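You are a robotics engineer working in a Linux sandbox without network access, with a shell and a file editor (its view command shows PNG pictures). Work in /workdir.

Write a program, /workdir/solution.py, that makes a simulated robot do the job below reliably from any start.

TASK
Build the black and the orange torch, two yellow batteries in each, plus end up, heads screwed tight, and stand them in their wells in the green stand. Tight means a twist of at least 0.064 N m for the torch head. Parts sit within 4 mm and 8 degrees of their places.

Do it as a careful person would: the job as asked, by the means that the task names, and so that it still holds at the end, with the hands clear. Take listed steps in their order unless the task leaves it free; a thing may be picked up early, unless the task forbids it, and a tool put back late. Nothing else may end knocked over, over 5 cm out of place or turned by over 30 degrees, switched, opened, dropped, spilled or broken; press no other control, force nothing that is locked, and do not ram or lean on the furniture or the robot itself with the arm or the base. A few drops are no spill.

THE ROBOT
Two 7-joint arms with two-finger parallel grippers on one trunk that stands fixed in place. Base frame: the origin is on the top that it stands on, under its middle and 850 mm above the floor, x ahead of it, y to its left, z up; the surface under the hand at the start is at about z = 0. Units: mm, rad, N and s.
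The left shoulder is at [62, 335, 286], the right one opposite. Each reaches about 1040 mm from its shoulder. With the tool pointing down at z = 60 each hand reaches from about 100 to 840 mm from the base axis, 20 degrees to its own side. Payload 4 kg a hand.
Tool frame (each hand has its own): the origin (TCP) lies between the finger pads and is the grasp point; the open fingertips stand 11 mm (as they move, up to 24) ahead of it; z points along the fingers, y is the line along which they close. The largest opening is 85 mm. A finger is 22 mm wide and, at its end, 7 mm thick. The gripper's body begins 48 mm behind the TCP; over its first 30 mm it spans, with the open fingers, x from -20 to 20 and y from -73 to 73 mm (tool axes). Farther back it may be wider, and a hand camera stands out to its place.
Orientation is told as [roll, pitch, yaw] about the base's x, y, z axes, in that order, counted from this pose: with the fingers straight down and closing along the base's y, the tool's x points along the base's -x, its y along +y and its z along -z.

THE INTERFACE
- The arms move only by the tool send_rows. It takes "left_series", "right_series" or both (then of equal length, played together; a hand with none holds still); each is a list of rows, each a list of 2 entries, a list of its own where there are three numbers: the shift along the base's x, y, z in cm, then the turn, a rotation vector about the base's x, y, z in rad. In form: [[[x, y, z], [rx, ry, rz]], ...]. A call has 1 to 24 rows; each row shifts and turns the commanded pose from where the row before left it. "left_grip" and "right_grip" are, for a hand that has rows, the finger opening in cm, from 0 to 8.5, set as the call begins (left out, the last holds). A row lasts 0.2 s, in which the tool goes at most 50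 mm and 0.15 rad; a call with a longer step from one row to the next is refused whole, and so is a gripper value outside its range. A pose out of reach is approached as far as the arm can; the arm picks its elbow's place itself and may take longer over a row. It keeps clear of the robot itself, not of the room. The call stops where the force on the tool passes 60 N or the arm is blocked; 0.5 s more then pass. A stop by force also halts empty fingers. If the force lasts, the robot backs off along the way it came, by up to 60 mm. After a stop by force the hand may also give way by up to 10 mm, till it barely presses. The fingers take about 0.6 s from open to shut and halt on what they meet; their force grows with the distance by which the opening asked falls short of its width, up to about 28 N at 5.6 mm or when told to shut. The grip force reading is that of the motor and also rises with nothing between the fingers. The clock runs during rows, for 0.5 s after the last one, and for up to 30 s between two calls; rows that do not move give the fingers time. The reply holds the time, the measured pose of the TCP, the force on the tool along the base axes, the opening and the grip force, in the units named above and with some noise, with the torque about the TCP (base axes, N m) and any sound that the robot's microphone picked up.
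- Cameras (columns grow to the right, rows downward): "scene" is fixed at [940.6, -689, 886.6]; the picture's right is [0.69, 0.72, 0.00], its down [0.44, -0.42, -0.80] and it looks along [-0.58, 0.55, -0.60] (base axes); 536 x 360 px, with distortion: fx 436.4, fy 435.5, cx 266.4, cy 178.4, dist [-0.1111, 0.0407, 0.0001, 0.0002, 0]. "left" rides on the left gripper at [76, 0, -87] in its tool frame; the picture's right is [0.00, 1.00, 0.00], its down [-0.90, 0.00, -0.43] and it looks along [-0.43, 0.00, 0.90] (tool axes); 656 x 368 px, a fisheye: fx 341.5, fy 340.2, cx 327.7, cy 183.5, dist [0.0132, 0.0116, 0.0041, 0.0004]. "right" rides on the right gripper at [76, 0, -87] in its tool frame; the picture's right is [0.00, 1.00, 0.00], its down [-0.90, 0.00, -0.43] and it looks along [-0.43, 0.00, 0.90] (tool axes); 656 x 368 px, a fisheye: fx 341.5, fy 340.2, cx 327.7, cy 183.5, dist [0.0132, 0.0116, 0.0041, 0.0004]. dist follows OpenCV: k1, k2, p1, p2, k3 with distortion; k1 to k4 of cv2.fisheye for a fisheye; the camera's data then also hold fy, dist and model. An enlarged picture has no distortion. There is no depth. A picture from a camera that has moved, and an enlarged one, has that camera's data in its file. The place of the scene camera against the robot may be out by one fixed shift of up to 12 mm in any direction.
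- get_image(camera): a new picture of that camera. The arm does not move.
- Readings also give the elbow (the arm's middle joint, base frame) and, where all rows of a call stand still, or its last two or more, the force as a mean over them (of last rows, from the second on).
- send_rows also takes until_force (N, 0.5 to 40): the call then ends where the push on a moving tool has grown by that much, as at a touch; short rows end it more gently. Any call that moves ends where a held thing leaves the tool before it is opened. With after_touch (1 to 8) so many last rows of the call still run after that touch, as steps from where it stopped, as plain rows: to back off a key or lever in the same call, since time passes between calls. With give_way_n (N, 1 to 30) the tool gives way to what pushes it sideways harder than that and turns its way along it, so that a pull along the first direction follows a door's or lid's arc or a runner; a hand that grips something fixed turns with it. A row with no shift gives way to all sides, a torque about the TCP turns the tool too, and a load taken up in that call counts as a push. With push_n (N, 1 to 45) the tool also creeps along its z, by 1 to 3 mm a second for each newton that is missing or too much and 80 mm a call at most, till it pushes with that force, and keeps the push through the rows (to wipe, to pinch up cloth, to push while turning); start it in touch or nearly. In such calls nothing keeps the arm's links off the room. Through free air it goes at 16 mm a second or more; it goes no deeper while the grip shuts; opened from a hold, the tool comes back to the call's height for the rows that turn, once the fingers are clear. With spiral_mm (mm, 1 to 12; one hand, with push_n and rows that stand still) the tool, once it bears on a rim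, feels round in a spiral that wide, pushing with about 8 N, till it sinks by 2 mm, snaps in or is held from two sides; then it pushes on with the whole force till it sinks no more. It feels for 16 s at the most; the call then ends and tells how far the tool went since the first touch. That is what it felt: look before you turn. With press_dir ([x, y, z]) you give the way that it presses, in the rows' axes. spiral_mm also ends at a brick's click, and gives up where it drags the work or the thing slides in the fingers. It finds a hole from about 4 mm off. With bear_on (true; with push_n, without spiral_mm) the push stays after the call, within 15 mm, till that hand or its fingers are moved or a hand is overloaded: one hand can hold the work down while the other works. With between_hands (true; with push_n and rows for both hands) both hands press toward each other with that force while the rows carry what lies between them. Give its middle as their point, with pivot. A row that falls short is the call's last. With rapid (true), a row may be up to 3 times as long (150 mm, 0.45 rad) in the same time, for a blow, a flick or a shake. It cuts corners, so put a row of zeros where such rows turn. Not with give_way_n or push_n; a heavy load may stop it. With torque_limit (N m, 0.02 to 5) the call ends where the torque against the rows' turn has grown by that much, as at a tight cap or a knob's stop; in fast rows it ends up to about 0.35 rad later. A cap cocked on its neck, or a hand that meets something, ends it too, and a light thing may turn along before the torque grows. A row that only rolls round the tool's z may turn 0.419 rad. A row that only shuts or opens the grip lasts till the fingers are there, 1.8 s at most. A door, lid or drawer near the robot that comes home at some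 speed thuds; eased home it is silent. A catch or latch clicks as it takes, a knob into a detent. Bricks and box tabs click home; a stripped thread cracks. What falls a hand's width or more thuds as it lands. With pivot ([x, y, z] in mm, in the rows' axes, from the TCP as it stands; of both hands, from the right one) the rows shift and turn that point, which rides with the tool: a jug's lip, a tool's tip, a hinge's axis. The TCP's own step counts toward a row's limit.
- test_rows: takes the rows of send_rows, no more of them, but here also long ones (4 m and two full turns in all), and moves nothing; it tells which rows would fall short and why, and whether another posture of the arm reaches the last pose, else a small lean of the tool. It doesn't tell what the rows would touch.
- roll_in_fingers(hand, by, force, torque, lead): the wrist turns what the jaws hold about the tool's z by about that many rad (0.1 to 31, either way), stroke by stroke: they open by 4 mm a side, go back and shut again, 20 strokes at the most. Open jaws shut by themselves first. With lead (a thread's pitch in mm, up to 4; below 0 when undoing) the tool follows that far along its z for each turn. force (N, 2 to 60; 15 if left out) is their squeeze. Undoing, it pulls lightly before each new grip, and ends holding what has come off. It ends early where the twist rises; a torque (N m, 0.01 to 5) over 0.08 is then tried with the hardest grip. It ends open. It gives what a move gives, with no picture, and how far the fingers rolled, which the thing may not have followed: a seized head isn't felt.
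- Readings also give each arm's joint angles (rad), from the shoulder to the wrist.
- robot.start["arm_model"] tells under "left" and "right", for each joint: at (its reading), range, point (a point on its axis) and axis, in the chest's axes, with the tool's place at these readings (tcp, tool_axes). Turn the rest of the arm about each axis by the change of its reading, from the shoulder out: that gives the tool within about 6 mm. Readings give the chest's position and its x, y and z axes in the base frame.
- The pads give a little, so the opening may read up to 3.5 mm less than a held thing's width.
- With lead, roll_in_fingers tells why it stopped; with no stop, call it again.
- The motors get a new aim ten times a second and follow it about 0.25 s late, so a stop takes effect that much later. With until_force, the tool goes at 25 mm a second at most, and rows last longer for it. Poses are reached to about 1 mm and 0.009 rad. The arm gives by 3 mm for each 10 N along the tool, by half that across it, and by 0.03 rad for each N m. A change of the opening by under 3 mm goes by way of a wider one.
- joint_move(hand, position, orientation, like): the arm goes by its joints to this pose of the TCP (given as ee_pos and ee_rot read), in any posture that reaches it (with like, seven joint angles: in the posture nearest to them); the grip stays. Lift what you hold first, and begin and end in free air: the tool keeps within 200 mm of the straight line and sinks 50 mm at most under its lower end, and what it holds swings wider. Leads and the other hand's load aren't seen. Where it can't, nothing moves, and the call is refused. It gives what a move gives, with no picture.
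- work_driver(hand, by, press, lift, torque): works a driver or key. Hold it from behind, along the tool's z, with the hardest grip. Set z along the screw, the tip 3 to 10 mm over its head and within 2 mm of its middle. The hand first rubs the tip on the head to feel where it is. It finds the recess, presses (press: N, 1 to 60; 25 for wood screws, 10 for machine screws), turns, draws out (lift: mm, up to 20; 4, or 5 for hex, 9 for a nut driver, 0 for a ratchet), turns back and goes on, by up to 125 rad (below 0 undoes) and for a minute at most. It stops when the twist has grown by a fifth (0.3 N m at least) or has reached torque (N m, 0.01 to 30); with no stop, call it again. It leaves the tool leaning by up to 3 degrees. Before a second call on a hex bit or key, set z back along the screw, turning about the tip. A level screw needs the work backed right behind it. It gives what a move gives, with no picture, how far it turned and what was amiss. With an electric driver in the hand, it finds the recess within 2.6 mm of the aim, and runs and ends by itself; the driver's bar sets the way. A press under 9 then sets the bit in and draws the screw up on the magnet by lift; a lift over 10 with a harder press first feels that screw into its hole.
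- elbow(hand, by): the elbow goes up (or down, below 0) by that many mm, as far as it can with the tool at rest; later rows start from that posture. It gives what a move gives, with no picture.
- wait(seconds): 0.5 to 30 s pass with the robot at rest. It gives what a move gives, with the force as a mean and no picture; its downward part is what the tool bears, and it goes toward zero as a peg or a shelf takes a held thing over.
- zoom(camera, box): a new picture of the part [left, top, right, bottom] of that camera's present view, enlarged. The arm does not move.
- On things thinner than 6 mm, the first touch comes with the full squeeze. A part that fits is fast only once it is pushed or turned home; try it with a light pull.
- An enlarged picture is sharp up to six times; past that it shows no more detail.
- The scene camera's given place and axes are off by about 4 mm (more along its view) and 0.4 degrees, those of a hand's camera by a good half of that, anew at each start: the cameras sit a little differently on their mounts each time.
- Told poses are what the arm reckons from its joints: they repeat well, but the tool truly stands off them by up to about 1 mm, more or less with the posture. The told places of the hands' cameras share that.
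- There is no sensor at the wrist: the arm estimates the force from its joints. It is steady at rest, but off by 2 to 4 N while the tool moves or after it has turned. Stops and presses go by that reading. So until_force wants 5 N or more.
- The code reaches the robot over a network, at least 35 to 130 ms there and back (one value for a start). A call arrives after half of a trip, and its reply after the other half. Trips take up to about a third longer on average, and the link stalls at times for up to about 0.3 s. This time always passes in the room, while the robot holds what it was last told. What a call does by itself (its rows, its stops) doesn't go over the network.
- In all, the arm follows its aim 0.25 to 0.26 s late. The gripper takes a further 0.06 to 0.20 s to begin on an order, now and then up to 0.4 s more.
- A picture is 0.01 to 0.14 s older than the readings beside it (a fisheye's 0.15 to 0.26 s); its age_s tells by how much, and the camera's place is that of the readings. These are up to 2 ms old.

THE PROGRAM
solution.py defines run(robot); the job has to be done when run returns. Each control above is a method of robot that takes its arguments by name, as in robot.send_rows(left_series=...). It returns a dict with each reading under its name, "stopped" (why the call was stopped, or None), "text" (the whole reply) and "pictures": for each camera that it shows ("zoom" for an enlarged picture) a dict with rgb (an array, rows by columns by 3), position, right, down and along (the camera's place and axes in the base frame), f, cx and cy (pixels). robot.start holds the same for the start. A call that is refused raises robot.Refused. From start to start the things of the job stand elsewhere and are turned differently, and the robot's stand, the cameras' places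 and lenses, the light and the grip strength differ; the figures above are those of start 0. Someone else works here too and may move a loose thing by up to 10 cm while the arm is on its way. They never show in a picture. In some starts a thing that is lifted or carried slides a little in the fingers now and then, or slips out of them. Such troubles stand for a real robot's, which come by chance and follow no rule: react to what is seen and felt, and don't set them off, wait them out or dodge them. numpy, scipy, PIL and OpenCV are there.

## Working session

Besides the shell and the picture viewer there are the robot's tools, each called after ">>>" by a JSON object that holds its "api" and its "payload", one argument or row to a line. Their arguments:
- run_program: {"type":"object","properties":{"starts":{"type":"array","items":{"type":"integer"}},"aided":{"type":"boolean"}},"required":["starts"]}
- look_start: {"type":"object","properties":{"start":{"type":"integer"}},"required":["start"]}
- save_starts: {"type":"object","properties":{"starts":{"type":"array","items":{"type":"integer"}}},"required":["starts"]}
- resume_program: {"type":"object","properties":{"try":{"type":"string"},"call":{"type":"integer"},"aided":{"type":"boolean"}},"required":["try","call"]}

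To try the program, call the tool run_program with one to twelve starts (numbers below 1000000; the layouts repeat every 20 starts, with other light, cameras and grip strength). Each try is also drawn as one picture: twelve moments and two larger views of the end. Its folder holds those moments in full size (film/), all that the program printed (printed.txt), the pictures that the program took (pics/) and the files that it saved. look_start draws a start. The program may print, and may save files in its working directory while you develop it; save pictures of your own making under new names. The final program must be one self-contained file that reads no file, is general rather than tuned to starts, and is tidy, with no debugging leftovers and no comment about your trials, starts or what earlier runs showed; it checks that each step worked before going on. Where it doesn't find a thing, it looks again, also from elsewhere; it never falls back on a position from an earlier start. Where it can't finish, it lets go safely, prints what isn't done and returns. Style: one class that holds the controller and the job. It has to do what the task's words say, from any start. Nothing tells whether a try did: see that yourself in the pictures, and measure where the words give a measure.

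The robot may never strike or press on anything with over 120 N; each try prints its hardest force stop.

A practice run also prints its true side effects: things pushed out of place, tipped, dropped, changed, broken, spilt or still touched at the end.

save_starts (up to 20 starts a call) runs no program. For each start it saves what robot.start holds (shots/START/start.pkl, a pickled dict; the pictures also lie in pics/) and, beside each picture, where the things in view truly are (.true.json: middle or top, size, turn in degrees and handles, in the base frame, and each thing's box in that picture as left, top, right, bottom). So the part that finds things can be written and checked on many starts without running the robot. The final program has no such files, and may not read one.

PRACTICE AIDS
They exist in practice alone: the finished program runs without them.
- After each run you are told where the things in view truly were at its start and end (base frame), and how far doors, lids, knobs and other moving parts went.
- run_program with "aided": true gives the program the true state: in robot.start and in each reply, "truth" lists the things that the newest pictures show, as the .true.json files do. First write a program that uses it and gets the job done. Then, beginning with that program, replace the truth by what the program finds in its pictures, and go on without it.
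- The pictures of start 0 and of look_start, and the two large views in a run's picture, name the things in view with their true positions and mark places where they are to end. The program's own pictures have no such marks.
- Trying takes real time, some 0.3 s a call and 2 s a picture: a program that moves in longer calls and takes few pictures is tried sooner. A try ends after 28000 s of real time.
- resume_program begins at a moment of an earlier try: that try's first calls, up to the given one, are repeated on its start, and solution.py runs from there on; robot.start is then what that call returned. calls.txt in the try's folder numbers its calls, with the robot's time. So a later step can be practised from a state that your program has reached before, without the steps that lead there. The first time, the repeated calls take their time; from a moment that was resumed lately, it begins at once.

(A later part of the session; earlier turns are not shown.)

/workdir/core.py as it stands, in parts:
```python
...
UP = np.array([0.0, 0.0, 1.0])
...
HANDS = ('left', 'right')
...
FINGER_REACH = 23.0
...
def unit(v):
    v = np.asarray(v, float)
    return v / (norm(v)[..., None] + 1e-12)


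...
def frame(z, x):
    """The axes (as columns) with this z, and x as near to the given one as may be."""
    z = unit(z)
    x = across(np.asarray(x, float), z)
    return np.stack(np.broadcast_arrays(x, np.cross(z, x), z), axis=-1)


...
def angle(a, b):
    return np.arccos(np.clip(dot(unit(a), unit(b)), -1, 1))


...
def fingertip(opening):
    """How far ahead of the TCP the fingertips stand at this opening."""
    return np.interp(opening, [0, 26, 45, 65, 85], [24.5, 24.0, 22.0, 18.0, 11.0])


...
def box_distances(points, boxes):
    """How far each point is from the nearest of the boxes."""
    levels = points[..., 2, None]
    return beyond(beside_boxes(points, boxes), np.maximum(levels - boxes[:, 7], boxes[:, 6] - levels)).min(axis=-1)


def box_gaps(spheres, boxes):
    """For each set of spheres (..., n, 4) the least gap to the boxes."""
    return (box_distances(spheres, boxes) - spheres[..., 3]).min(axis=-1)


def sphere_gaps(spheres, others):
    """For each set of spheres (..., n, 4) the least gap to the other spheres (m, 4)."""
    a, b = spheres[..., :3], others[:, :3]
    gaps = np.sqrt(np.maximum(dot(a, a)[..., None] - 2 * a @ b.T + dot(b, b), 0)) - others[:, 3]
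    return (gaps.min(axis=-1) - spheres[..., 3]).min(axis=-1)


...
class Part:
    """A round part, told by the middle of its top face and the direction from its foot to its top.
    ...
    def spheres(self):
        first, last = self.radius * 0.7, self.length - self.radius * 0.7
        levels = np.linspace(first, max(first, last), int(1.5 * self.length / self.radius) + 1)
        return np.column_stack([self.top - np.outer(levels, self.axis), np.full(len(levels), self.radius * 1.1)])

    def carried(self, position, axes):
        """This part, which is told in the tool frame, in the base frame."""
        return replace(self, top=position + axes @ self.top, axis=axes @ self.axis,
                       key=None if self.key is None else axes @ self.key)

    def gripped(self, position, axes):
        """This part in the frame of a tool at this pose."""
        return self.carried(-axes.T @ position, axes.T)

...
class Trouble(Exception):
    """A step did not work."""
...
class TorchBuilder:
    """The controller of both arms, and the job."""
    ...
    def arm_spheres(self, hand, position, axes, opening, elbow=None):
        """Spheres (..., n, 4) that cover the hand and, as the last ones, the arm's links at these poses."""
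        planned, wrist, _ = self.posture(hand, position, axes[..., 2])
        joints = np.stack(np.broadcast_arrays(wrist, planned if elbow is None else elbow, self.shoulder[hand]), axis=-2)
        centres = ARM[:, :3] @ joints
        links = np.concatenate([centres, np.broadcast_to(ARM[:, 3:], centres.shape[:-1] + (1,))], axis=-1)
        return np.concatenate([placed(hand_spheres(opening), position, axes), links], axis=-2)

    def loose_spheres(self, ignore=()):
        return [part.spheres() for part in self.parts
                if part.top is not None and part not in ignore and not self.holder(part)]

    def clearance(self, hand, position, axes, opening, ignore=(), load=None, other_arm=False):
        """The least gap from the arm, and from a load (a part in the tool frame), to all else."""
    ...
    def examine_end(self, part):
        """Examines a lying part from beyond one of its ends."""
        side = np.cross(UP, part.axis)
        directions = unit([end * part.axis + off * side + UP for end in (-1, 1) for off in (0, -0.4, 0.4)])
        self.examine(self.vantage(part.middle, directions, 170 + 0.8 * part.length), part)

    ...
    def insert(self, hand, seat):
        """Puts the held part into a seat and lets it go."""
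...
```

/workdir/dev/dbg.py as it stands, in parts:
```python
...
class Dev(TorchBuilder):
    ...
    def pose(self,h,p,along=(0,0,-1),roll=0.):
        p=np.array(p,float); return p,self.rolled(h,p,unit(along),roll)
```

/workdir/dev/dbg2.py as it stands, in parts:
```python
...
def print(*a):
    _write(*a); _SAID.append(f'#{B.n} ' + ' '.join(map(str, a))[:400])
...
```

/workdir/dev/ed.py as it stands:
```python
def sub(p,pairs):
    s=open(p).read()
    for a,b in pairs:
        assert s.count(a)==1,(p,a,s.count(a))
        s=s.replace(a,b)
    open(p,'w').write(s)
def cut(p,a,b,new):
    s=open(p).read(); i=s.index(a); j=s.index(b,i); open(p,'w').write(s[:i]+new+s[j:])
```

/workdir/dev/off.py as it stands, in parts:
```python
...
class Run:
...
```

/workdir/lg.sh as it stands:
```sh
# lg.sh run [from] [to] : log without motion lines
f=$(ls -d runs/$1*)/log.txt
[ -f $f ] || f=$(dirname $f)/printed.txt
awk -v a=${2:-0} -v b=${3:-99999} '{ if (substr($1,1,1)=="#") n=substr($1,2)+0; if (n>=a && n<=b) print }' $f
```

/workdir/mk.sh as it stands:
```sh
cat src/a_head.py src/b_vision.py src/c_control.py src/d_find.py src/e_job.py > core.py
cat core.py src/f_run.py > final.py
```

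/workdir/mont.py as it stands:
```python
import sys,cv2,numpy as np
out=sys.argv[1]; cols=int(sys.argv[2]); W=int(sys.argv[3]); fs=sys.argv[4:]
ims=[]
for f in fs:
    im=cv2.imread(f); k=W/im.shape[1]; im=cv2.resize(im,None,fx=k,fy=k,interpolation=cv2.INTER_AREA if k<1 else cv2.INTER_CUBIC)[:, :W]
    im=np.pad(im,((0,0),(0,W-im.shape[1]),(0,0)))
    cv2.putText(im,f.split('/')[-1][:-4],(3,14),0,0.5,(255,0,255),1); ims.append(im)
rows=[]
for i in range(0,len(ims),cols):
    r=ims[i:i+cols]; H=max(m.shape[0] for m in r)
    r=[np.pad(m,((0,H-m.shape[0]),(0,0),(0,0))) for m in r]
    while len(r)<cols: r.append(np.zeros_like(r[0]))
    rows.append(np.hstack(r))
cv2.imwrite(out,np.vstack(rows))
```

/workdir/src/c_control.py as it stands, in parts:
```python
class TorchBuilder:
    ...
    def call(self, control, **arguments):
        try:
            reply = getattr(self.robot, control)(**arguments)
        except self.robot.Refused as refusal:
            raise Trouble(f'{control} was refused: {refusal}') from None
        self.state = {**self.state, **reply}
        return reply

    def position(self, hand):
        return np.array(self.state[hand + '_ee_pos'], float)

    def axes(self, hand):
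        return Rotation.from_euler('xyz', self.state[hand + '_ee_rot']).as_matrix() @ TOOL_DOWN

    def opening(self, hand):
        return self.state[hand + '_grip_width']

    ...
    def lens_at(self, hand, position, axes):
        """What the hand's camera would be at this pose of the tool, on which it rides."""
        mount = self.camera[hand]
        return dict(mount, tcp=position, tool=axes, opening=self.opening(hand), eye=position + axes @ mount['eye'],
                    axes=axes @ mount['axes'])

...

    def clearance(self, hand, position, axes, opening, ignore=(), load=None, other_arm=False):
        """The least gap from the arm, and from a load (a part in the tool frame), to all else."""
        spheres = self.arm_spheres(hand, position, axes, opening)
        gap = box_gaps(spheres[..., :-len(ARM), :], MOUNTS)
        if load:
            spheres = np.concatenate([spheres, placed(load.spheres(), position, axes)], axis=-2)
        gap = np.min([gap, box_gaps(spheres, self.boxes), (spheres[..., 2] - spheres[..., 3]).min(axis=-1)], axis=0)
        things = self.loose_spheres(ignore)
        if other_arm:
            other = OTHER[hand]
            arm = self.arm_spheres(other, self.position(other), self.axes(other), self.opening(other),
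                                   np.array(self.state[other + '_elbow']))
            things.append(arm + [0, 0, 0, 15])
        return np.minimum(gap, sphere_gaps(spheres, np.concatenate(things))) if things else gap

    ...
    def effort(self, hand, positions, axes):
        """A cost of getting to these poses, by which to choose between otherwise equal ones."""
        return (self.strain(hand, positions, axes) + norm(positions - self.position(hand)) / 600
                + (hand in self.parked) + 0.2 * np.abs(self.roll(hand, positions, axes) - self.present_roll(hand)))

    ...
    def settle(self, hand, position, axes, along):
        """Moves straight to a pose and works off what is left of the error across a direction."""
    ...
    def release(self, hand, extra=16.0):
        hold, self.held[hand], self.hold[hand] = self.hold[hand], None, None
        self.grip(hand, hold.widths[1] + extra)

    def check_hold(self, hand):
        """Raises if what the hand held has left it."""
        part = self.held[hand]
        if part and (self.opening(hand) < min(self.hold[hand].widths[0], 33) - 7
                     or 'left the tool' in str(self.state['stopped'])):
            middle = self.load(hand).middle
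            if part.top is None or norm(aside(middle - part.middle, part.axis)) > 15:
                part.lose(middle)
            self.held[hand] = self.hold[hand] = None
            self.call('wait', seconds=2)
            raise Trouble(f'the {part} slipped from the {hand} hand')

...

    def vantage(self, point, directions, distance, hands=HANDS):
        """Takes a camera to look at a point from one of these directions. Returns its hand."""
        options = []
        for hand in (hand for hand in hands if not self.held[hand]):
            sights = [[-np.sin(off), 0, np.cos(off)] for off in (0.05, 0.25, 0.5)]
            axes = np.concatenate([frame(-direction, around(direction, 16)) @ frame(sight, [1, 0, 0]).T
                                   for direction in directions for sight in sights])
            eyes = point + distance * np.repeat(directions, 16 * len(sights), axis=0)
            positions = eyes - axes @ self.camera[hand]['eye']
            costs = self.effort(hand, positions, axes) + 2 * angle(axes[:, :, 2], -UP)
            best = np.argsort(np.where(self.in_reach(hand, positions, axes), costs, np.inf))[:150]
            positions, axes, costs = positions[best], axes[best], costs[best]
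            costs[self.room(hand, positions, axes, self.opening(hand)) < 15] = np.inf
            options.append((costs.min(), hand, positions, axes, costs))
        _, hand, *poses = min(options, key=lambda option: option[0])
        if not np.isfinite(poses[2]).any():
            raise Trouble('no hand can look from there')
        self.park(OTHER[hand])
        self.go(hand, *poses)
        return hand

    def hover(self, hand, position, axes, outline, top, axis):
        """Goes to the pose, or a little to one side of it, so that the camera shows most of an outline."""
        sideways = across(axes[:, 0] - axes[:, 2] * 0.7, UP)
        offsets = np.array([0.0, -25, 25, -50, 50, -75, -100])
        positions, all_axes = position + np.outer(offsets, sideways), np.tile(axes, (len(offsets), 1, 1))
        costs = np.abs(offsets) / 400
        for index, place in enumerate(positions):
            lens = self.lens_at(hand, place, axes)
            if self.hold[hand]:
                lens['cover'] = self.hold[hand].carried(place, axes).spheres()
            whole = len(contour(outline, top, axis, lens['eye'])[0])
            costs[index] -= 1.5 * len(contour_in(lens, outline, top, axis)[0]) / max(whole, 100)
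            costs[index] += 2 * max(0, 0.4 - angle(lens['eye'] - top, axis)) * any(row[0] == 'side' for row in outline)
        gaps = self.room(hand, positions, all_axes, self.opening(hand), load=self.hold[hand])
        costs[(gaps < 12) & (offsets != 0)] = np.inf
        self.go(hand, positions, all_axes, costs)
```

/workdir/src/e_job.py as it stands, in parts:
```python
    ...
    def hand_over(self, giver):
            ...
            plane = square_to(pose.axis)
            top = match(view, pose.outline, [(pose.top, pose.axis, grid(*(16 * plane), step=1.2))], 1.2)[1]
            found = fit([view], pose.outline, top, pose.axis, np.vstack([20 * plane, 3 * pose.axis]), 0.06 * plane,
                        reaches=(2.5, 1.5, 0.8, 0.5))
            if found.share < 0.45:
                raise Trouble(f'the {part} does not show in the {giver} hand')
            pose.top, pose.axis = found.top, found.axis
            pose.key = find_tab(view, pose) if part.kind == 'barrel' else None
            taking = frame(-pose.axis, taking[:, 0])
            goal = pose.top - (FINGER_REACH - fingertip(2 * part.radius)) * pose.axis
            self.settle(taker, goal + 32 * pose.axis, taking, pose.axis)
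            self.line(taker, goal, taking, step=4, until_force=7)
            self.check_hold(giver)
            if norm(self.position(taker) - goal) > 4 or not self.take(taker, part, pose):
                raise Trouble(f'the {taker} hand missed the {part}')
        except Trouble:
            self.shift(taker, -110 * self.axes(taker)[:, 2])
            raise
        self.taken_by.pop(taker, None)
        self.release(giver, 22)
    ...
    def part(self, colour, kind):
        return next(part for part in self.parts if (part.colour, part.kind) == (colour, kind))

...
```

```bash
cd /workdir && sh lg.sh 025_start110 160 190 | cut -c1-210; grep -l "leant" runs/*/log.txt
```

```text
#160 t230         send r n10 p[326.0, -177.2, 219.1] F[-0.9, 0.1, 0.5] w62.9 g0.0 e33 q[-0.1, 0.2, -0.5, 2.0, -0.1, 1.0, -0.8]  
#161 t233         join r n0 p[325.3, -177.3, 218.4] F[0.3, -0.3, -0.5] w62.9 g0.0 e8 q[0.3, 0.1, -0.0, 2.1, -0.2, 1.0, -0.7]  
#162 t236         send r n10 p[372.0, 227.8, 138.0] F[-0.6, -0.3, -0.9] w62.9 g0.1 e1 q[1.0, 0.8, 0.0, 1.1, -0.3, 1.1, -1.8]  
#162 t236    examine right <black head [371.63 227.34  36.  ] [-0. -0. -1.]>
#163 t236       fit black head top [372.43 226.22  35.91] axis [ 0. -0. -1.] share 0.95 n 251
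#163 t236       fit black head top [379.36 214.43  65.98] axis [-0.  0.  1.] share 0.42 n 191
#163 t236     key None
#163 t236    plan_grasp <black head [372.46 226.18  36.  ] [-0. -0. -1.]> <seat black rim [394.09 312.37 221.89]>
#163 t236     = <grasp right [372.46 226.18  67.34] z[-0.13  0.22 -0.97] x[ 0.48 -0.84 -0.26] o62.6 False>
#164 t237         send r n2 p[372.8, 227.0, 99.5] F[0.7, -0.3, 0.8] w62.9 g0.0 e2 q  
#165 t238         send r n1 p[372.5, 225.1, 99.0] F[0.2, 0.3, 1.5] w62.9 g0.0 e3 q  
#166 t239         send r n1 p[371.9, 226.1, 99.4] F[0.5, -0.4, 0.5] w62.9 g0.2 e3 q  
#167 t240         send r n1 p[372.9, 226.9, 99.3] F[-0.9, -0.8, -0.1] w62.9 g0.1 e2 q  
#168 t242         send r n8 p[372.0, 226.0, 66.8] F[0.9, 0.3, 2.2] w62.9 g0.1 e4 q[0.9, 0.9, 0.0, 1.2, -0.3, 0.9, -1.8] {'until_force': 7} 
#168 t242    take right <black head [372.46 226.18  36.  ] [-0. -0. -1.]> <black head [372.46 226.18  36.  ] [-0. -0. -1.]>
#169 t244         send r n1 p[372.0, 225.9, 67.2] F[-0.2, 0.1, 1.6] w42.8 g25.2 e4 q {'right_grip': 0.0} 
#169 t244     = True
#170 t245         send r n3 p[372.2, 225.3, 102.8] F[0.8, 0.0, -1.0] w42.8 g24.6 e2 q  
#170 t245   hand_over right
#171 t248         send r n9 p[371.5, 22.4, 200.8] F[0.9, 0.5, 1.8] w42.5 g24.8 e272 q[-0.5, 0.9, -1.2, 2.2, -0.4, 0.1, -0.4]  
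#172 t250         send r n9 p[370.6, -99.8, 259.6] F[1.7, 0.7, 1.0] w42.5 g24.5 e429 q[-1.1, 1.5, -1.5, 2.3, 0.2, 0.3, 0.3]  
#173 t257         join r n0 p[370.5, -99.6, 259.5] F[1.3, -0.3, 0.1] w42.5 g24.3 e7 q[-0.3, 0.7, -0.0, 2.3, -1.4, 1.5, 2.0]  
#174 t258         send l n1 p[280.1, 579.2, 299.9] F[1.3, 0.1, 1.1] w64.9 g0.3 e4 q {'left_grip': 6.459999999999999} 
#175 t260         send l n9 p[370.2, 280.9, 296.7] F[3.2, 1.9, 1.7] w64.9 g0.1 e24 q[-0.6, 0.5, -0.1, 1.8, -0.6, 1.6, 0.6]  
#176 t263         send l n8 p[428.7, 94.2, 257.9] F[3.2, 1.9, 2.4] w64.9 g0.0 e56 q[-0.3, 0.9, -0.2, 1.8, -1.1, 1.6, 0.1]  
#177 t264         send l n4 p[397.6, -7.9, 258.8] F[2.7, 2.3, 1.7] w64.9 g0.1 e77 q[-0.1, 0.9, -0.3, 1.9, -1.3, 1.4, 0.1]  
#178 t264       fit black head top [376.7  -71.07 256.4 ] axis [ 0.15  0.99 -0.06] share 0.98 n 170
#179 t266         send l n2 p[381.7, -40.5, 255.4] F[3.3, 2.6, 1.0] w64.9 g0.0 e99 q  
#179 t266         >> ['the left forearm leant on something, up to 6 N']
['the left forearm leant on something, up to 6 N']
#180 t266         send l n1 p[380.3, -41.4, 255.2] F[4.9, 2.3, 1.6] w64.9 g0.0 e99 q  
#180 t266         >> ['the left forearm leant on something, up to 13 N']
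['the left forearm leant on something, up to 13 N']
#181 t267         send l n1 p[381.4, -40.7, 254.1] F[4.1, 1.8, 2.5] w64.9 g0.1 e98 q  
#181 t267         >> ['the left forearm leant on something, up to 13 N']
['the left forearm leant on something, up to 13 N']
#182 t270         send l n8 p[377.5, -70.8, 255.5] F[-0.2, 0.9, -0.8] w64.9 g0.0 e106 q[-0.0, 1.0, -0.4, 2.1, -1.6, 1.3, 0.4] {'until_force': 7} 
#182 t270         >> ['the left forearm leant on something, up to 6 N']
['the left forearm leant on something, up to 6 N']
#182 t270    take left <black head [372.46 226.18  36.  ] [-0. -0. -1.]> <black head [376.7  -71.07 256.4 ] [ 0.15  0.99 -0.06]>
#183 t271         send l n1 p[376.9, -70.8, 255.7] F[-1.9, 1.4, -0.8] w42.5 g25.1 e106 q {'left_grip': 0.0} 
#183 t271     = True
#184 t272         send r n1 p[370.6, -99.8, 259.5] F[2.2, 1.9, 1.0] w64.9 g0.1 e7 q {'right_grip': 6.459999999999999} 
#185 t273         send r n3 p[365.8, -179.4, 270.4] F[2.9, 1.9, 0.8] w64.9 g0.1 e9 q  
#186 t275         send r n7 p[323.4, -378.8, 285.3] F[1.5, 2.9, 1.4] w64.9 g0.1 e14 q[-0.6, 0.2, 0.2, 1.9, -0.5, 1.5, 1.9]  
#187 t277         send r n6 p[279.1, -579.7, 300.0] F[2.1, 2.0, 0.3] w64.3 g0.2 e3 q[-0.6, 0.1, 0.3, 1.8, -0.0, 1.3, 1.9]  
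#187 t277   insert left <seat black rim [394.09 312.37 221.89]>
#188 t279         join l n0 p[376.4, -71.2, 256.3] F[-0.5, -0.1, -1.3] w42.5 g25.2 e13 q[0.2, 0.9, -0.0, 2.1, -1.7, 1.6, 0.4]  
#189 t282         send l n10 p[379.3, 106.9, 290.4] F[-1.0, -0.7, -0.3] w42.5 g25.2 e17 q[0.2, 0.3, 0.2, 1.9, -0.9, 1.4, 0.4]  
#190 t284         send l n9 p[377.8, 316.7, 289.5] F[-2.0, -1.8, -1.7] w42.5 g24.8 e4 q[0.3, 0.1, 0.2, 1.8, 0.1, 1.3, 0.4]  
#190 t284    gauge left
runs/025_start110/log.txt
```

```bash
cd /workdir && ls runs/024_start110/pics | grep png | tr '\n' ' '; echo; sed -n 96,150p runs/024_start110/calls.txt | tr '\n' ';'; cat runs/024_start110/printed.txt
```

```text
000_left.png 000_right.png 000_scene.png 003_right.png 004_zoom.png 005_left.png 006_zoom.png 007_zoom.png 008_zoom.png 009_zoom.png 010_zoom.png 011_zoom.png 013_zoom.png 014_zoom.png 015_zoom.png 016_right.png 017_zoom.png 018_zoom.png 020_zoom.png 021_zoom.png 035_right.png 036_zoom.png 037_zoom.png 038_zoom.png 043_zoom.png 045_zoom.png 049_zoom.png 054_zoom.png 058_zoom.png 067_zoom.png 069_zoom.png 073_zoom.png 076_zoom.png 079_zoom.png 084_zoom.png 096_zoom.png 097_zoom.png 108_zoom.png 118_zoom.png 131_right.png 132_zoom.png 135_zoom.png 136_right.png 137_zoom.png 138_zoom.png 139_zoom.png 141_zoom.png 142_zoom.png 143_zoom.png 156_left.png 157_zoom.png 162_zoom.png 163_left.png 164_zoom.png 165_zoom.png 166_zoom.png 167_zoom.png 168_zoom.png 173_left.png 174_zoom.png 175_zoom.png 179_left.png 180_zoom.png 181_zoom.png 182_zoom.png 183_zoom.png 184_zoom.png 188_left.png 189_zoom.png 190_zoom.png 191_zoom.png 192_zoom.png 196_left.png 199_left.png 200_zoom.png 202_left.png 207_left.png 208_zoom.png 209_zoom.png 211_left.png 212_zoom.png 213_zoom.png 214_zoom.png 215_zoom.png 220_left.png 223_left.png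 226_left.png 228_left.png 233_right.png 237_right.png 240_right.png 242_right.png 
96 128.6 s send_rows;97 128.7 s zoom;98 129.9 s send_rows;99 130.7 s send_rows;100 131.5 s send_rows;101 132.3 s send_rows;102 134.7 s send_rows;103 135.9 s send_rows;104 137.1 s send_rows;105 139.4 s send_rows;106 142.0 s wait;107 142.8 s send_rows;108 142.9 s get_image;109 143.1 s zoom;110 145.3 s send_rows;111 147.1 s send_rows;112 147.2 s zoom;113 147.6 s get_image;114 147.8 s zoom;115 148.4 s zoom;116 149.8 s zoom;117 150.8 s zoom;118 152.0 s zoom;119 153.3 s zoom;120 157.9 s send_rows;121 160.5 s send_rows;122 163.7 s joint_move;123 166.6 s send_rows;124 169.4 s send_rows;125 171.3 s joint_move;126 174.2 s send_rows;127 176.8 s send_rows;128 179.1 s joint_move;129 179.1 s get_image;130 179.4 s zoom;131 182.1 s send_rows;132 184.7 s send_rows;133 186.8 s joint_move;134 187.0 s zoom;135 187.3 s get_image;136 187.4 s zoom;137 188.7 s zoom;138 189.2 s zoom;139 189.7 s zoom;140 190.9 s zoom;141 193.8 s send_rows;142 195.4 s joint_move;143 197.8 s send_rows;144 197.9 s get_image;145 198.2 s zoom;146 198.7 s zoom;147 201.7 s send_rows;148 203.7 s send_rows;149 205.8 s send_rows;150 205.8 s get_image;the yellow battery slipped from the right hand
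the right arm was stopped: stopped in row 1 (right hand): the held thing left the tool; the commanded pose is now the measured one
the yellow battery is not where it was
the yellow battery is not where it was
Stopped: not to be found: yellow battery. Not done: load the black barrel; screw on the black head; stand the black torch in its well; put the orange barrel in the tube; load the orange barrel; screw on the orange head; stand the orange torch in its well.
```

```bash
cd /workdir && P=runs/024_start110/pics; python3 mont.py v/m.png 4 400 $P/131_right.png $P/132_zoom.png $P/135_zoom.png $P/136_right.png $P/137_zoom.png $P/156_left.png $P/157_zoom.png $P/162_zoom.png $P/163_left.png $P/164_zoom.png $P/173_left.png $P/174_zoom.png; cat $P/135_zoom.json; cat $P/162_zoom.json
```

```text
{"position": [232.7, 45.8, 154.2], "right": [-0.7931, -0.6091, -0.0071], "down": [-0.3185, 0.4047, 0.8572], "along": [-0.5192, 0.6821, -0.5149], "f": 1339.7, "cx": 308.7, "cy": 645.0, "age_s": 0.163}{"position": [236.5, 43.6, 156.6], "right": [-0.7782, -0.628, -0.0023], "down": [-0.4508, 0.5562, 0.6982], "along": [-0.4372, 0.5444, -0.716], "f": 1409.1, "cx": 306.5, "cy": 272.4, "age_s": 0.223}
```

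View /workdir/v/m.png

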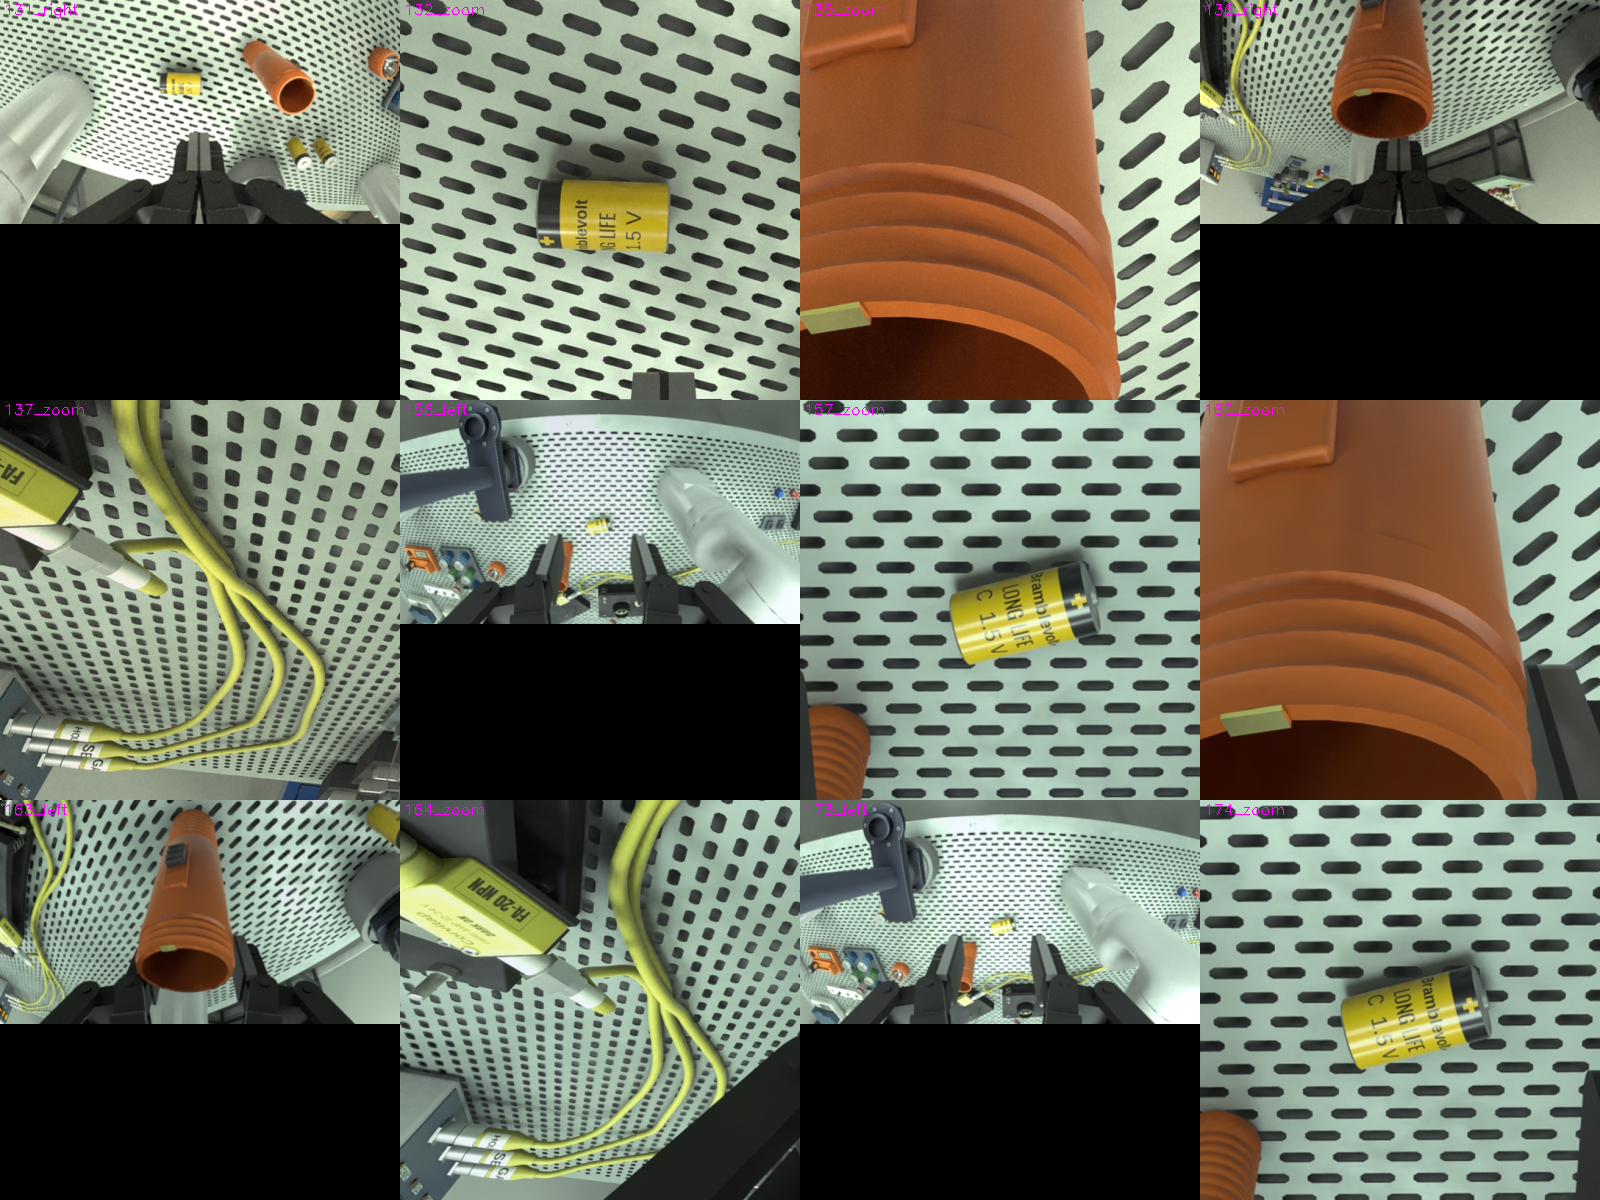

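```bash
cd /workdir && ls runs/025_start110/*.pkl | head -20; cat dev/mock.py | head -120
```

```text
runs/025_start110/s065_bring.pkl
runs/025_start110/s065_load_batteries.pkl
runs/025_start110/s065_mount_barrel.pkl
runs/025_start110/s090_bring.pkl
runs/025_start110/s156_bring.pkl
runs/025_start110/s156_fit_head.pkl
runs/025_start110/s211_bring.pkl
runs/025_start110/s211_stand.pkl
runs/025_start110/s230_bring.pkl
runs/025_start110/s230_mount_barrel.pkl
runs/025_start110/s265_bring.pkl
runs/025_start110/s265_load_batteries.pkl
runs/025_start110/s287_bring.pkl
runs/025_start110/s403_bring.pkl
runs/025_start110/s403_fit_head.pkl
runs/025_start110/s437_bring.pkl
runs/025_start110/s437_stand.pkl
runs/025_start110/views.pkl
"""kinematic stand-in: checks that the planners find ways on all layouts"""
import sys,pickle,json,time; sys.path.insert(0,'.')
from core import *
import core,warnings; warnings.simplefilter('ignore')
def truth(s):
    seen={}
    for c in ['scene','left','right']:
        for t in json.load(open(f'shots/{s}/pics/000_{c}.true.json'))['things']:
            seen[(t['name'],tuple(t.get('centre',[])))]=t
    return list(seen.values())
OFF=[(0,0),(50,-100),(50,-150),(0,0),(50,-50),(0,0),(0,0),(50,-100),(0,0),(0,100),(50,50),(0,0),(50,-50),(50,-50),(0,-50),(50,0),(50,-100),(50,-100),(50,-50),(0,0)]
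class Rob:
    Refused=ValueError
    def __init__(s,n): s.start=pickle.load(open(f'shots/{n}/start.pkl','rb')); s.t=0; s.n=0
    def send_rows(s,**a):
        b=s.b; out={'stopped':None}; s.n+=1
        for h in HANDS:
            if h+'_series' not in a: continue
            p,R=b.position(h),b.axes(h); q=b.present_roll(h)
            for sh,ro in a[h+'_series']:
                assert norm(np.array(sh))<=5 and norm(np.array(ro))<=.15,(sh,ro)
                p=p+np.array(sh)*10; R=turn(ro)@R; s.t+=.2
                r=b.roll(h,p,R); q=r+2*np.pi*np.round((q-r)/2/np.pi)
                m=b.reach_margin(h,p,R)
                if s.n>4 and (m<-8 or abs(q)>2.95): print('   !! reach',h,p.round(),round(m),round(q,2))
            s.t+=.6
            out[h+'_ee_pos']=p; out[h+'_ee_rot']=Rotation.from_matrix(R@TOOL_DOWN.T).as_euler('xyz')
            out[h+'_joint angles']=[0]*6+[q*b.roll_sign[h]]; out[h+'_elbow']=b.posture(h,p,R[:,2])[0]
            if h+'_grip' in a: out[h+'_grip_width']=a[h+'_grip']*10 or 42.6; s.t+=.8
        return out
    def roll_in_fingers(s,**a):
        s.k=getattr(s,'k',0)+1; s.t+=20
        return {'fingers rolled':5.6 if s.k%2 else .03,'stopped':'twist'}
    def wait(s,**a): return {'stopped':None}
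class M(TorchBuilder):
    log=True
    def __init__(s,n,rng=None):
        r=Rob(n); super().__init__(r); r.b=s; s.n=n; s.rng=rng; s.carries=0; s.notes=[]
    def spot_wells(s,c):
        o=np.array([*OFF[s.n],0]); return np.array([395.5,-268,40])+o,np.array([395.5,-184,40])+o
    def search(s,wanted):
        T=truth(s.n); it=s.lookouts(None); [next(it) for _ in range(4)]
        bs=[t['centre'] for t in T if t['name']=='long life battery']
        while len(bs)<4: bs.append([150,60*len(bs)-120,25]); s.notes.append('fake battery')
        for p in wanted:
            if p.kind=='battery': c=bs.pop()
            elif p.kind=='barrel': c=([t['centre'] for t in T if t['name']=='torch barrel' and t['tilt']<3]+[[200,-50,0]])[0]
            else: c=([t['centre'] for t in T if t['name']=='torch head' and t['centre'][2]<20]+[[150,-150,0]])[0]
            p.top=np.array([c[0],c[1],p.length],float)
    def close_up(s,*a): return None
    def straighten(s,h): pass
    def examine(s,h,p):
        if p.kind=='barrel' and p.key is None: p.key=around(UP,12)[s.n%12]
    def gauge(s,h): return True
    def count_batteries(s,barrel):
        s.vantage(barrel.top,barrel.axis[None],170); barrel.cnt=getattr(barrel,'cnt',0)+1; return barrel.cnt
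    def calibrate(s,hand,name,top,axis):
        try: super().calibrate(hand,name,top,axis)
        except (TypeError,AttributeError): pass
        return Fit(top,axis,1,100,None),[None]
    def take(s,h,part,pose):
        s.state[h+'_grip_width']=pose.gripped(s.position(h),s.axes(h)).widths[1]; g=s.grip; s.grip=lambda *a:None
        r=super().take(h,part,pose); del s.grip; s.carries+=1
        a=s.hold[h].axis; s.notes.append(f"{str(part)[0]}{part.kind[:3]}:{h[0]}{np.degrees(np.arctan2(-a[0],-a[2])):.0f}"); return r
    def lower(s,h,seat,depth): return super().lower(h,seat,min(depth,seat.depth))
    def set_down(s,h,seat=None): super().set_down(h,seat); s.notes.append('(down)')
    def lay_down(s,h,seat=None): e=s.hold[h].by_ends; super().lay_down(h,seat); s.notes.append('(lay ends)' if e else '(lay)')
class V(dict): pass
core.fit_standing=lambda v,o,top,axis,span,doubt=0: Fit(top,axis,1,100,None)
core.fit_mount=lambda v,t,o,axis: Fit(t[0],axis,1,100,np.zeros(6))
core.fit=lambda v,o,top,axis,*a,**k: Fit(top,axis,1,100,np.zeros(6))
core.match=lambda v,o,g,b:(1,g[0][0],g[0][1])
core.find_tab=lambda v,b: across(np.array([-1,-.15,0]),b.axis)
M.close_up=lambda s,c,*a: {}
def cal(s,hand,name,top,axis):
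    try: TorchBuilder.calibrate(s,hand,name,top,axis)
    except KeyError: pass
    return Fit(top,axis,1,100,None),[None]
M.calibrate=cal
if __name__=='__main__':
    for n in map(int,sys.argv[1:]):
        t=time.time(); b=M(n); b.work(); print(n,OFF[n],'sim %.0f'%b.robot.t,'calls',b.robot.n,'cpu %.0f'%(time.time()-t),b.carries,' '.join(b.notes),flush=True)
```

```bash
cd /workdir && cat > dev/t2.py <<'E'
import sys; sys.path.insert(0,'/workdir/dev')
from off import *
import core
class U(pickle.Unpickler):
    def persistent_load(self, n): return getattr(core,n)
def load(p):
    b=TorchBuilder.__new__(TorchBuilder); b.__dict__.update(U(open(p,'rb')).load()); return b
if __name__=='__main__':
    b=load('runs/025_start110/s156_bring.pkl'); r=Run('025_start110'); v=r.views[178]
    print(v['tcp'],v['tool'])
    print([ (str(p),p.top) for p in b.parts])
    b.parts=[p for p in b.parts if str(p)!='black head']
    for name,p,a in (('look',v['tcp'],v['tool']),('planned',np.array([371,-70,260.]),v['tool']),('planned+90',np.array([371,-70,260.])-90*v['tool'][:,2],v['tool']),('real',np.array([380.3,-41.4,255.2]),frame(-unit([.15,.99,-.06]),v['tool'][:,0]))):
        s=b.arm_spheres('left',p,a,65); g1=box_distances(s,b.boxes)-s[:,3]; g2=sphere_gaps(s[:,None],np.concatenate(b.loose_spheres()))
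        print(name,b.clearance('left',p,a,65),s[g1.argmin()],g1.min(),s[g2.argmin()],g2.min())
E
python3 dev/t2.py; sh lg.sh 025_start110 140 158 | grep -E "fit|feel|lower" | cut -c1-150; grep -h -A60 "hand_over" runs/02[0-9]*/log.txt | grep -E "take (left|right).*<.*>.*<" | grep -E "\[ ?[0-9.]+ +-?[0-9.]+ +[23][0-9][0-9]" | awk -F'[][]' '{print $(NF-3),"|",$(NF-1)}' | head -70 | paste - - 
```

```text
[397.6  -7.9 258.8] [[ 0.49  0.83 -0.29]
 [-0.14 -0.25 -0.96]
 [-0.86  0.51 -0.  ]]
[('yellow battery', array([102.96, -83.67,  50.  ])), ('yellow battery', array([ 90.78, -31.63,  50.  ])), ('orange barrel', array([200.19,  90.54, 122.  ])), ('orange head', array([ 276.12, -104.23,   30.  ])), ('black barrel', array([394.09, 312.37, 221.89])), ('black head', array([371.63, 227.34,  36.  ]))]
look 31.900396912051548 [486.   289.23 260.18  58.  ] 35.40508484274015 [486.   289.23 260.18  58.  ] 31.900396912051548
planned 44.1587802718514 [437.83  10.6  190.61  24.  ] 45.09725207203563 [459.4  227.13 261.38  58.  ] 44.1587802718514
planned+90 29.025835643151723 [485.06 313.39 261.78  58.  ] 32.912190117274505 [485.06 313.39 261.78  58.  ] 29.025835643151723
real -11.160365378256884 [426.66 264.55 236.66  58.  ] -8.774685646817815 [426.66 264.55 236.66  58.  ] -11.160365378256884
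#146 t207       fit yellow battery top [398.58 327.66 307.13] axis [ 0.07 -0.13  0.99] share 0.94 n 125
#147 t207       fit black rim top [393.47 312.62 221.95] axis [ 0.07 -0.12  0.99] share 0.83 n 108
#149 t209    lower left <seat black rim [393.48 312.61 221.96]> 24.00
#156 t219       fit black rim top [394.1  312.36 221.96] axis [ 0.07 -0.12  0.99] share 0.92 n 139
#156 t219 fit_head black
378.43   1.5  328.15 | -0.01 -1.    0.01	318.83  70.52 328.77 | 0.01 1.   0.  
378.88 -67.87 258.79 |  0.03 -1.   -0.  	379.74  -2.83 331.63 | -0.  1.  0.
380.8  -69.13 257.57 |  0.02 -1.   -0.02	380.64 -68.37 328.48 | 0.27 0.96 0.01
319.38 -68.78 328.27 | -0.01 -1.    0.01	379.65 -70.31 328.96 | 0.27 0.96 0.01
379.32 -69.07 329.13 | -0.01 -1.    0.01	379.49 -69.13 329.76 | -0.02 -1.    0.02
379.82   2.7  329.08 | -0.01 -1.   -0.  	377.42 -67.92 259.56 |  0.02 -1.   -0.  
380.16 -68.33 258.37 |  0.02 -1.   -0.01	379.79 -69.19 329.53 | -0.01 -1.    0.01
377.72 -70.3  327.11 | -0.04 -1.   -0.  	380.5  -68.22 260.   |  0.02 -1.    0.  
379.55   0.79 329.46 | -0.01 -1.    0.01	380.4  -69.37 330.32 |  0.03 -1.   -0.  
380.64   0.02 328.4  | 0.27 0.96 0.01	379.38  -4.27 328.71 | -0.01 -1.    0.01
380.79   0.83 328.62 | 0.27 0.96 0.01	380.74   0.66 329.92 | -0.02  1.   -0.  
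380.84   0.48 329.49 | -0.02  1.    0.01	380.75 -69.18 330.07 |  0.01 -1.   -0.01
380.29  70.32 329.52 | -0.01  1.    0.02	381.07   0.59 330.47 | -0.02 -1.    0.02
380.45  -0.16 329.13 | -0.   -1.    0.02	378.26 -68.54 329.24 |  0.03 -1.   -0.01
379.9  -68.41 260.11 |  0.01 -1.    0.  	380.01 -70.48 328.1  |  0.23  0.97 -0.05
320.01 -70.75 330.53 |  0.   -1.   -0.02	381.69 -69.1  327.55 | 0.27 0.96 0.01
381.35  -0.53 330.09 | -0.03 -1.    0.02	380.   -69.51 328.67 | -0.03 -1.    0.01
379.8    1.02 329.1  | -0.   -1.    0.01	380.13 -67.84 329.33 |  0.02 -1.   -0.01
324.07   1.86 259.64 |  0.52  0.85 -0.06	376.7  -71.07 256.4  |  0.15  0.99 -0.06
380.37  -0.18 331.09 | -0.02 -1.    0.02	
```

```bash
cd /workdir && ls runs/024_start112/pics | grep png | sed 's/.png//' | tr '\n' ' '; echo; grep -n -E "wait|roll_in" runs/024_start112/calls.txt | tr '\n' ';'
```

```text
000_left 000_right 000_scene 003_right 004_zoom 005_left 006_zoom 007_zoom 008_zoom 009_zoom 011_zoom 012_zoom 013_zoom 014_zoom 015_zoom 016_zoom 017_right 018_zoom 019_zoom 021_zoom 034_right 035_zoom 036_zoom 040_zoom 043_zoom 046_zoom 051_zoom 054_zoom 060_zoom 063_zoom 066_zoom 071_zoom 074_zoom 077_zoom 087_zoom 088_left 089_zoom 096_left 097_zoom 098_zoom 099_zoom 101_zoom 112_zoom 113_zoom 124_zoom 129_zoom 140_zoom 141_left 142_zoom 147_zoom 150_zoom 160_zoom 169_zoom 178_zoom 191_zoom 192_left 193_zoom 196_zoom 213_zoom 227_zoom 228_zoom 238_zoom 242_zoom 258_zoom 269_zoom 270_zoom 279_zoom 282_zoom 294_zoom 303_zoom 304_zoom 312_zoom 316_zoom 329_zoom 331_zoom 334_zoom 337_zoom 338_left 339_zoom 341_zoom 351_zoom 358_zoom 363_zoom 370_zoom 384_zoom 397_zoom 398_zoom 411_zoom 414_zoom 422_zoom 423_zoom 434_zoom 438_zoom 449_zoom 450_zoom 459_zoom 462_zoom 472_zoom 473_zoom 482_zoom 485_zoom 498_zoom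 511_zoom 512_zoom 521_zoom 
115:115 148.1 s wait;250:250 380.4 s roll_in_fingers;251:251 392.4 s roll_in_fingers;283:283 445.6 s wait;443:443 706.6 s roll_in_fingers;444:444 718.6 s roll_in_fingers;
```

```bash
cd /workdir && P=runs/024_start112/pics; python3 mont.py v/m.png 4 380 $P/140_zoom.png $P/142_zoom.png $P/147_zoom.png $P/150_zoom.png $P/160_zoom.png $P/169_zoom.png $P/178_zoom.png $P/191_zoom.png $P/192_left.png $P/193_zoom.png $P/196_zoom.png $P/213_zoom.png
```

```text
(no output)
```

View /workdir/v/m.png

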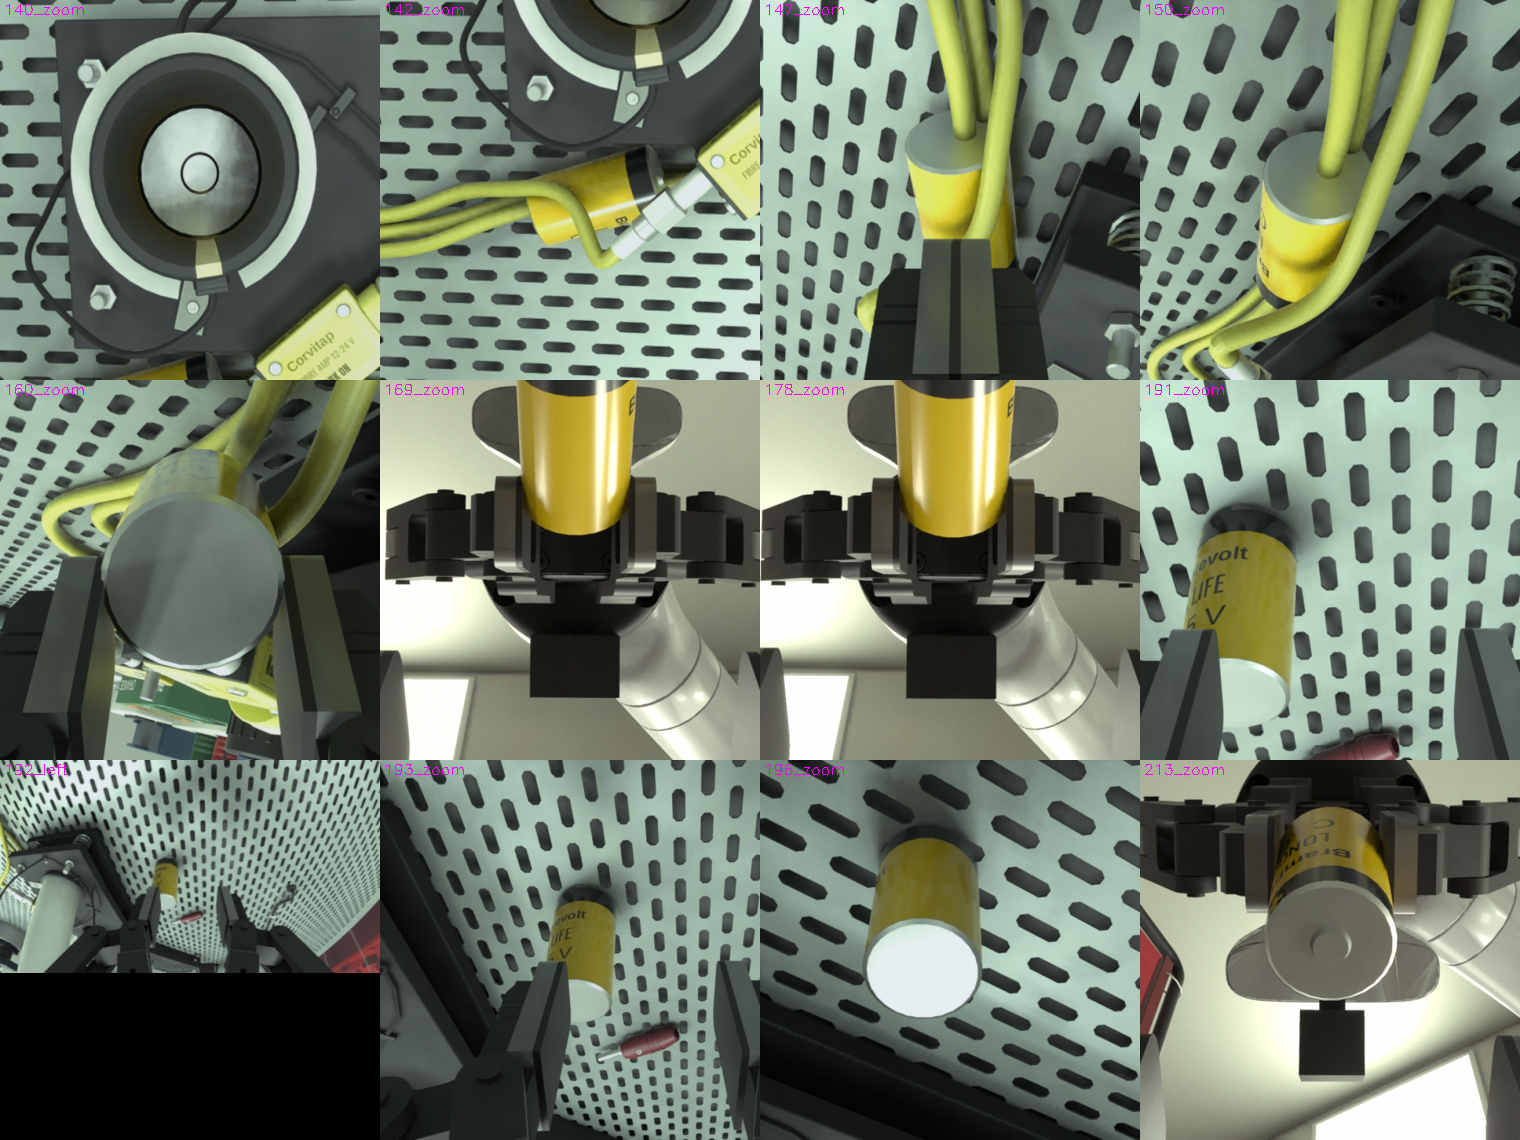

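```bash
cd /workdir && python3 - <<'E'
import sys; sys.path.insert(0,'dev')
from ed import *
sub('src/c_control.py',[("""    def clearance(self, hand""","""    def bystanders(self, point):
        \"\"\"The spheres of the loose parts, but for those of a part at this point.\"\"\"
        return [spheres for spheres in self.loose_spheres() if sphere_gaps(np.append(point, 10)[None], spheres) > 0]

    def clearance(self, hand"""),
("""        \"\"\"Takes a camera to look at a point from one of these directions. Returns its hand.\"\"\"
        options = []
        for hand in (hand for hand in hands if not self.held[hand]):
""","""        \"\"\"Takes a camera to look at a point from one of these directions, past all else. Returns its hand.\"\"\"
        lines = point + directions[:, None] * np.arange(30, distance, 8)[:, None]
        lines = np.pad(lines, ((0, 0), (0, 0), (0, 1)))
        gaps = [box_gaps(lines, self.boxes)] + [sphere_gaps(lines, spheres) for spheres in self.bystanders(point)]
        screened = np.clip(1 - np.min(gaps, axis=0) / 16, 0, 1.5)
        options = []
        for hand in (hand for hand in HANDS if not self.held[hand]):
"""),("def vantage(self, point, directions, distance, hands=HANDS):","def vantage(self, point, directions, distance):"),
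("""            costs = self.effort(hand, positions, axes) + 2 * angle(axes[:, :, 2], -UP)
""","""            costs = self.effort(hand, positions, axes) + 2 * angle(axes[:, :, 2], -UP)
            costs += 6 * np.repeat(screened, 16 * len(sights))
"""),
("""            lens = self.lens_at(hand, place, axes)
            if self.hold[hand]:
                lens['cover'] = self.hold[hand].carried(place, axes).spheres()
""","""            load = self.hold[hand].carried(place, axes).spheres() if self.hold[hand] else np.zeros((0, 4))
            lens = dict(self.lens_at(hand, place, axes), cover=np.vstack([load, *self.bystanders(top)]))
"""),
("""            self.held[hand] = self.hold[hand] = None
            self.call('wait', seconds=2)
""","""            self.release(hand, 0)
            self.call('wait', seconds=2)
""")])
sub('src/e_job.py',[("""            taking = frame(-pose.axis, taking[:, 0])
            goal = pose.top - (FINGER_REACH - fingertip(2 * part.radius)) * pose.axis
            self.settle(taker, goal + 32 * pose.axis, taking, pose.axis)
""","""            self.hold[giver] = pose.gripped(self.position(giver), self.axes(giver))
            taking = frame(-pose.axis, taking[:, 0])
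            goal = pose.top - (FINGER_REACH - fingertip(2 * part.radius)) * pose.axis
            if self.clearance(taker, goal + np.outer([0, 32], pose.axis), taking, self.opening(taker)).min() < 12:
                raise Trouble(f'the {taker} arm has no room to take the {part}')
            self.settle(taker, goal + 32 * pose.axis, taking, pose.axis)
""")])
E
grep -n "vantage(" src/*.py dev/mock*.py; sh mk.sh; cat > dev/t3.py <<'E'
import sys; sys.path.insert(0,'/workdir/dev')
from t2 import *
b=load('runs/025_start110/s156_bring.pkl'); r=Run('025_start110'); v=r.views[178]
b.parts=[p for p in b.parts if str(p)!='black head']
ax=unit([.15,.99,-.06]); print(b.clearance('left',np.array([376.7,-71,256.4])+np.outer([0,32],ax),frame(-ax,v['tool'][:,0]),65))
bat=Part('yellow','battery',np.array([137,172,13.])+25*unit([-.28,.96,0]),unit([-.28,.96,0])); b.parts.append(bat)
def go(hand,positions,axes,costs):
    i=np.argmin(costs); print(hand,'eye',positions[i]+axes[i]@b.camera[hand]['eye'],costs[i])
b.go=go; b.park=lambda h:None; b.examine=lambda *a:None
b.examine_end(bat)
b.bystanders=lambda p:[]; b.examine_end(bat)
E
python3 dev/t3.py
```

```text
src/c_control.py:416:    def vantage(self, point, directions, distance):
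src/d_find.py:90:                yield self.vantage(spot, directions, 440)
src/d_find.py:226:        self.examine(self.vantage(part.middle, directions, 170 + 0.8 * part.length), part)
src/d_find.py:232:            view = self.close_up(self.vantage(part.top, directions, 180), part.top, part.radius + 14)
src/d_find.py:250:        hand = self.vantage(barrel.top, barrel.axis[None], 170)
dev/mock.py:56:        s.vantage(barrel.top,barrel.axis[None],170); barrel.cnt=getattr(barrel,'cnt',0)+1; return barrel.cnt
[ 12.45 -12.31]
left eye [178.58  29.45 161.49] 1.7741740634268248
left eye [231.88  50.83 155.89] 1.5445031360232573
```

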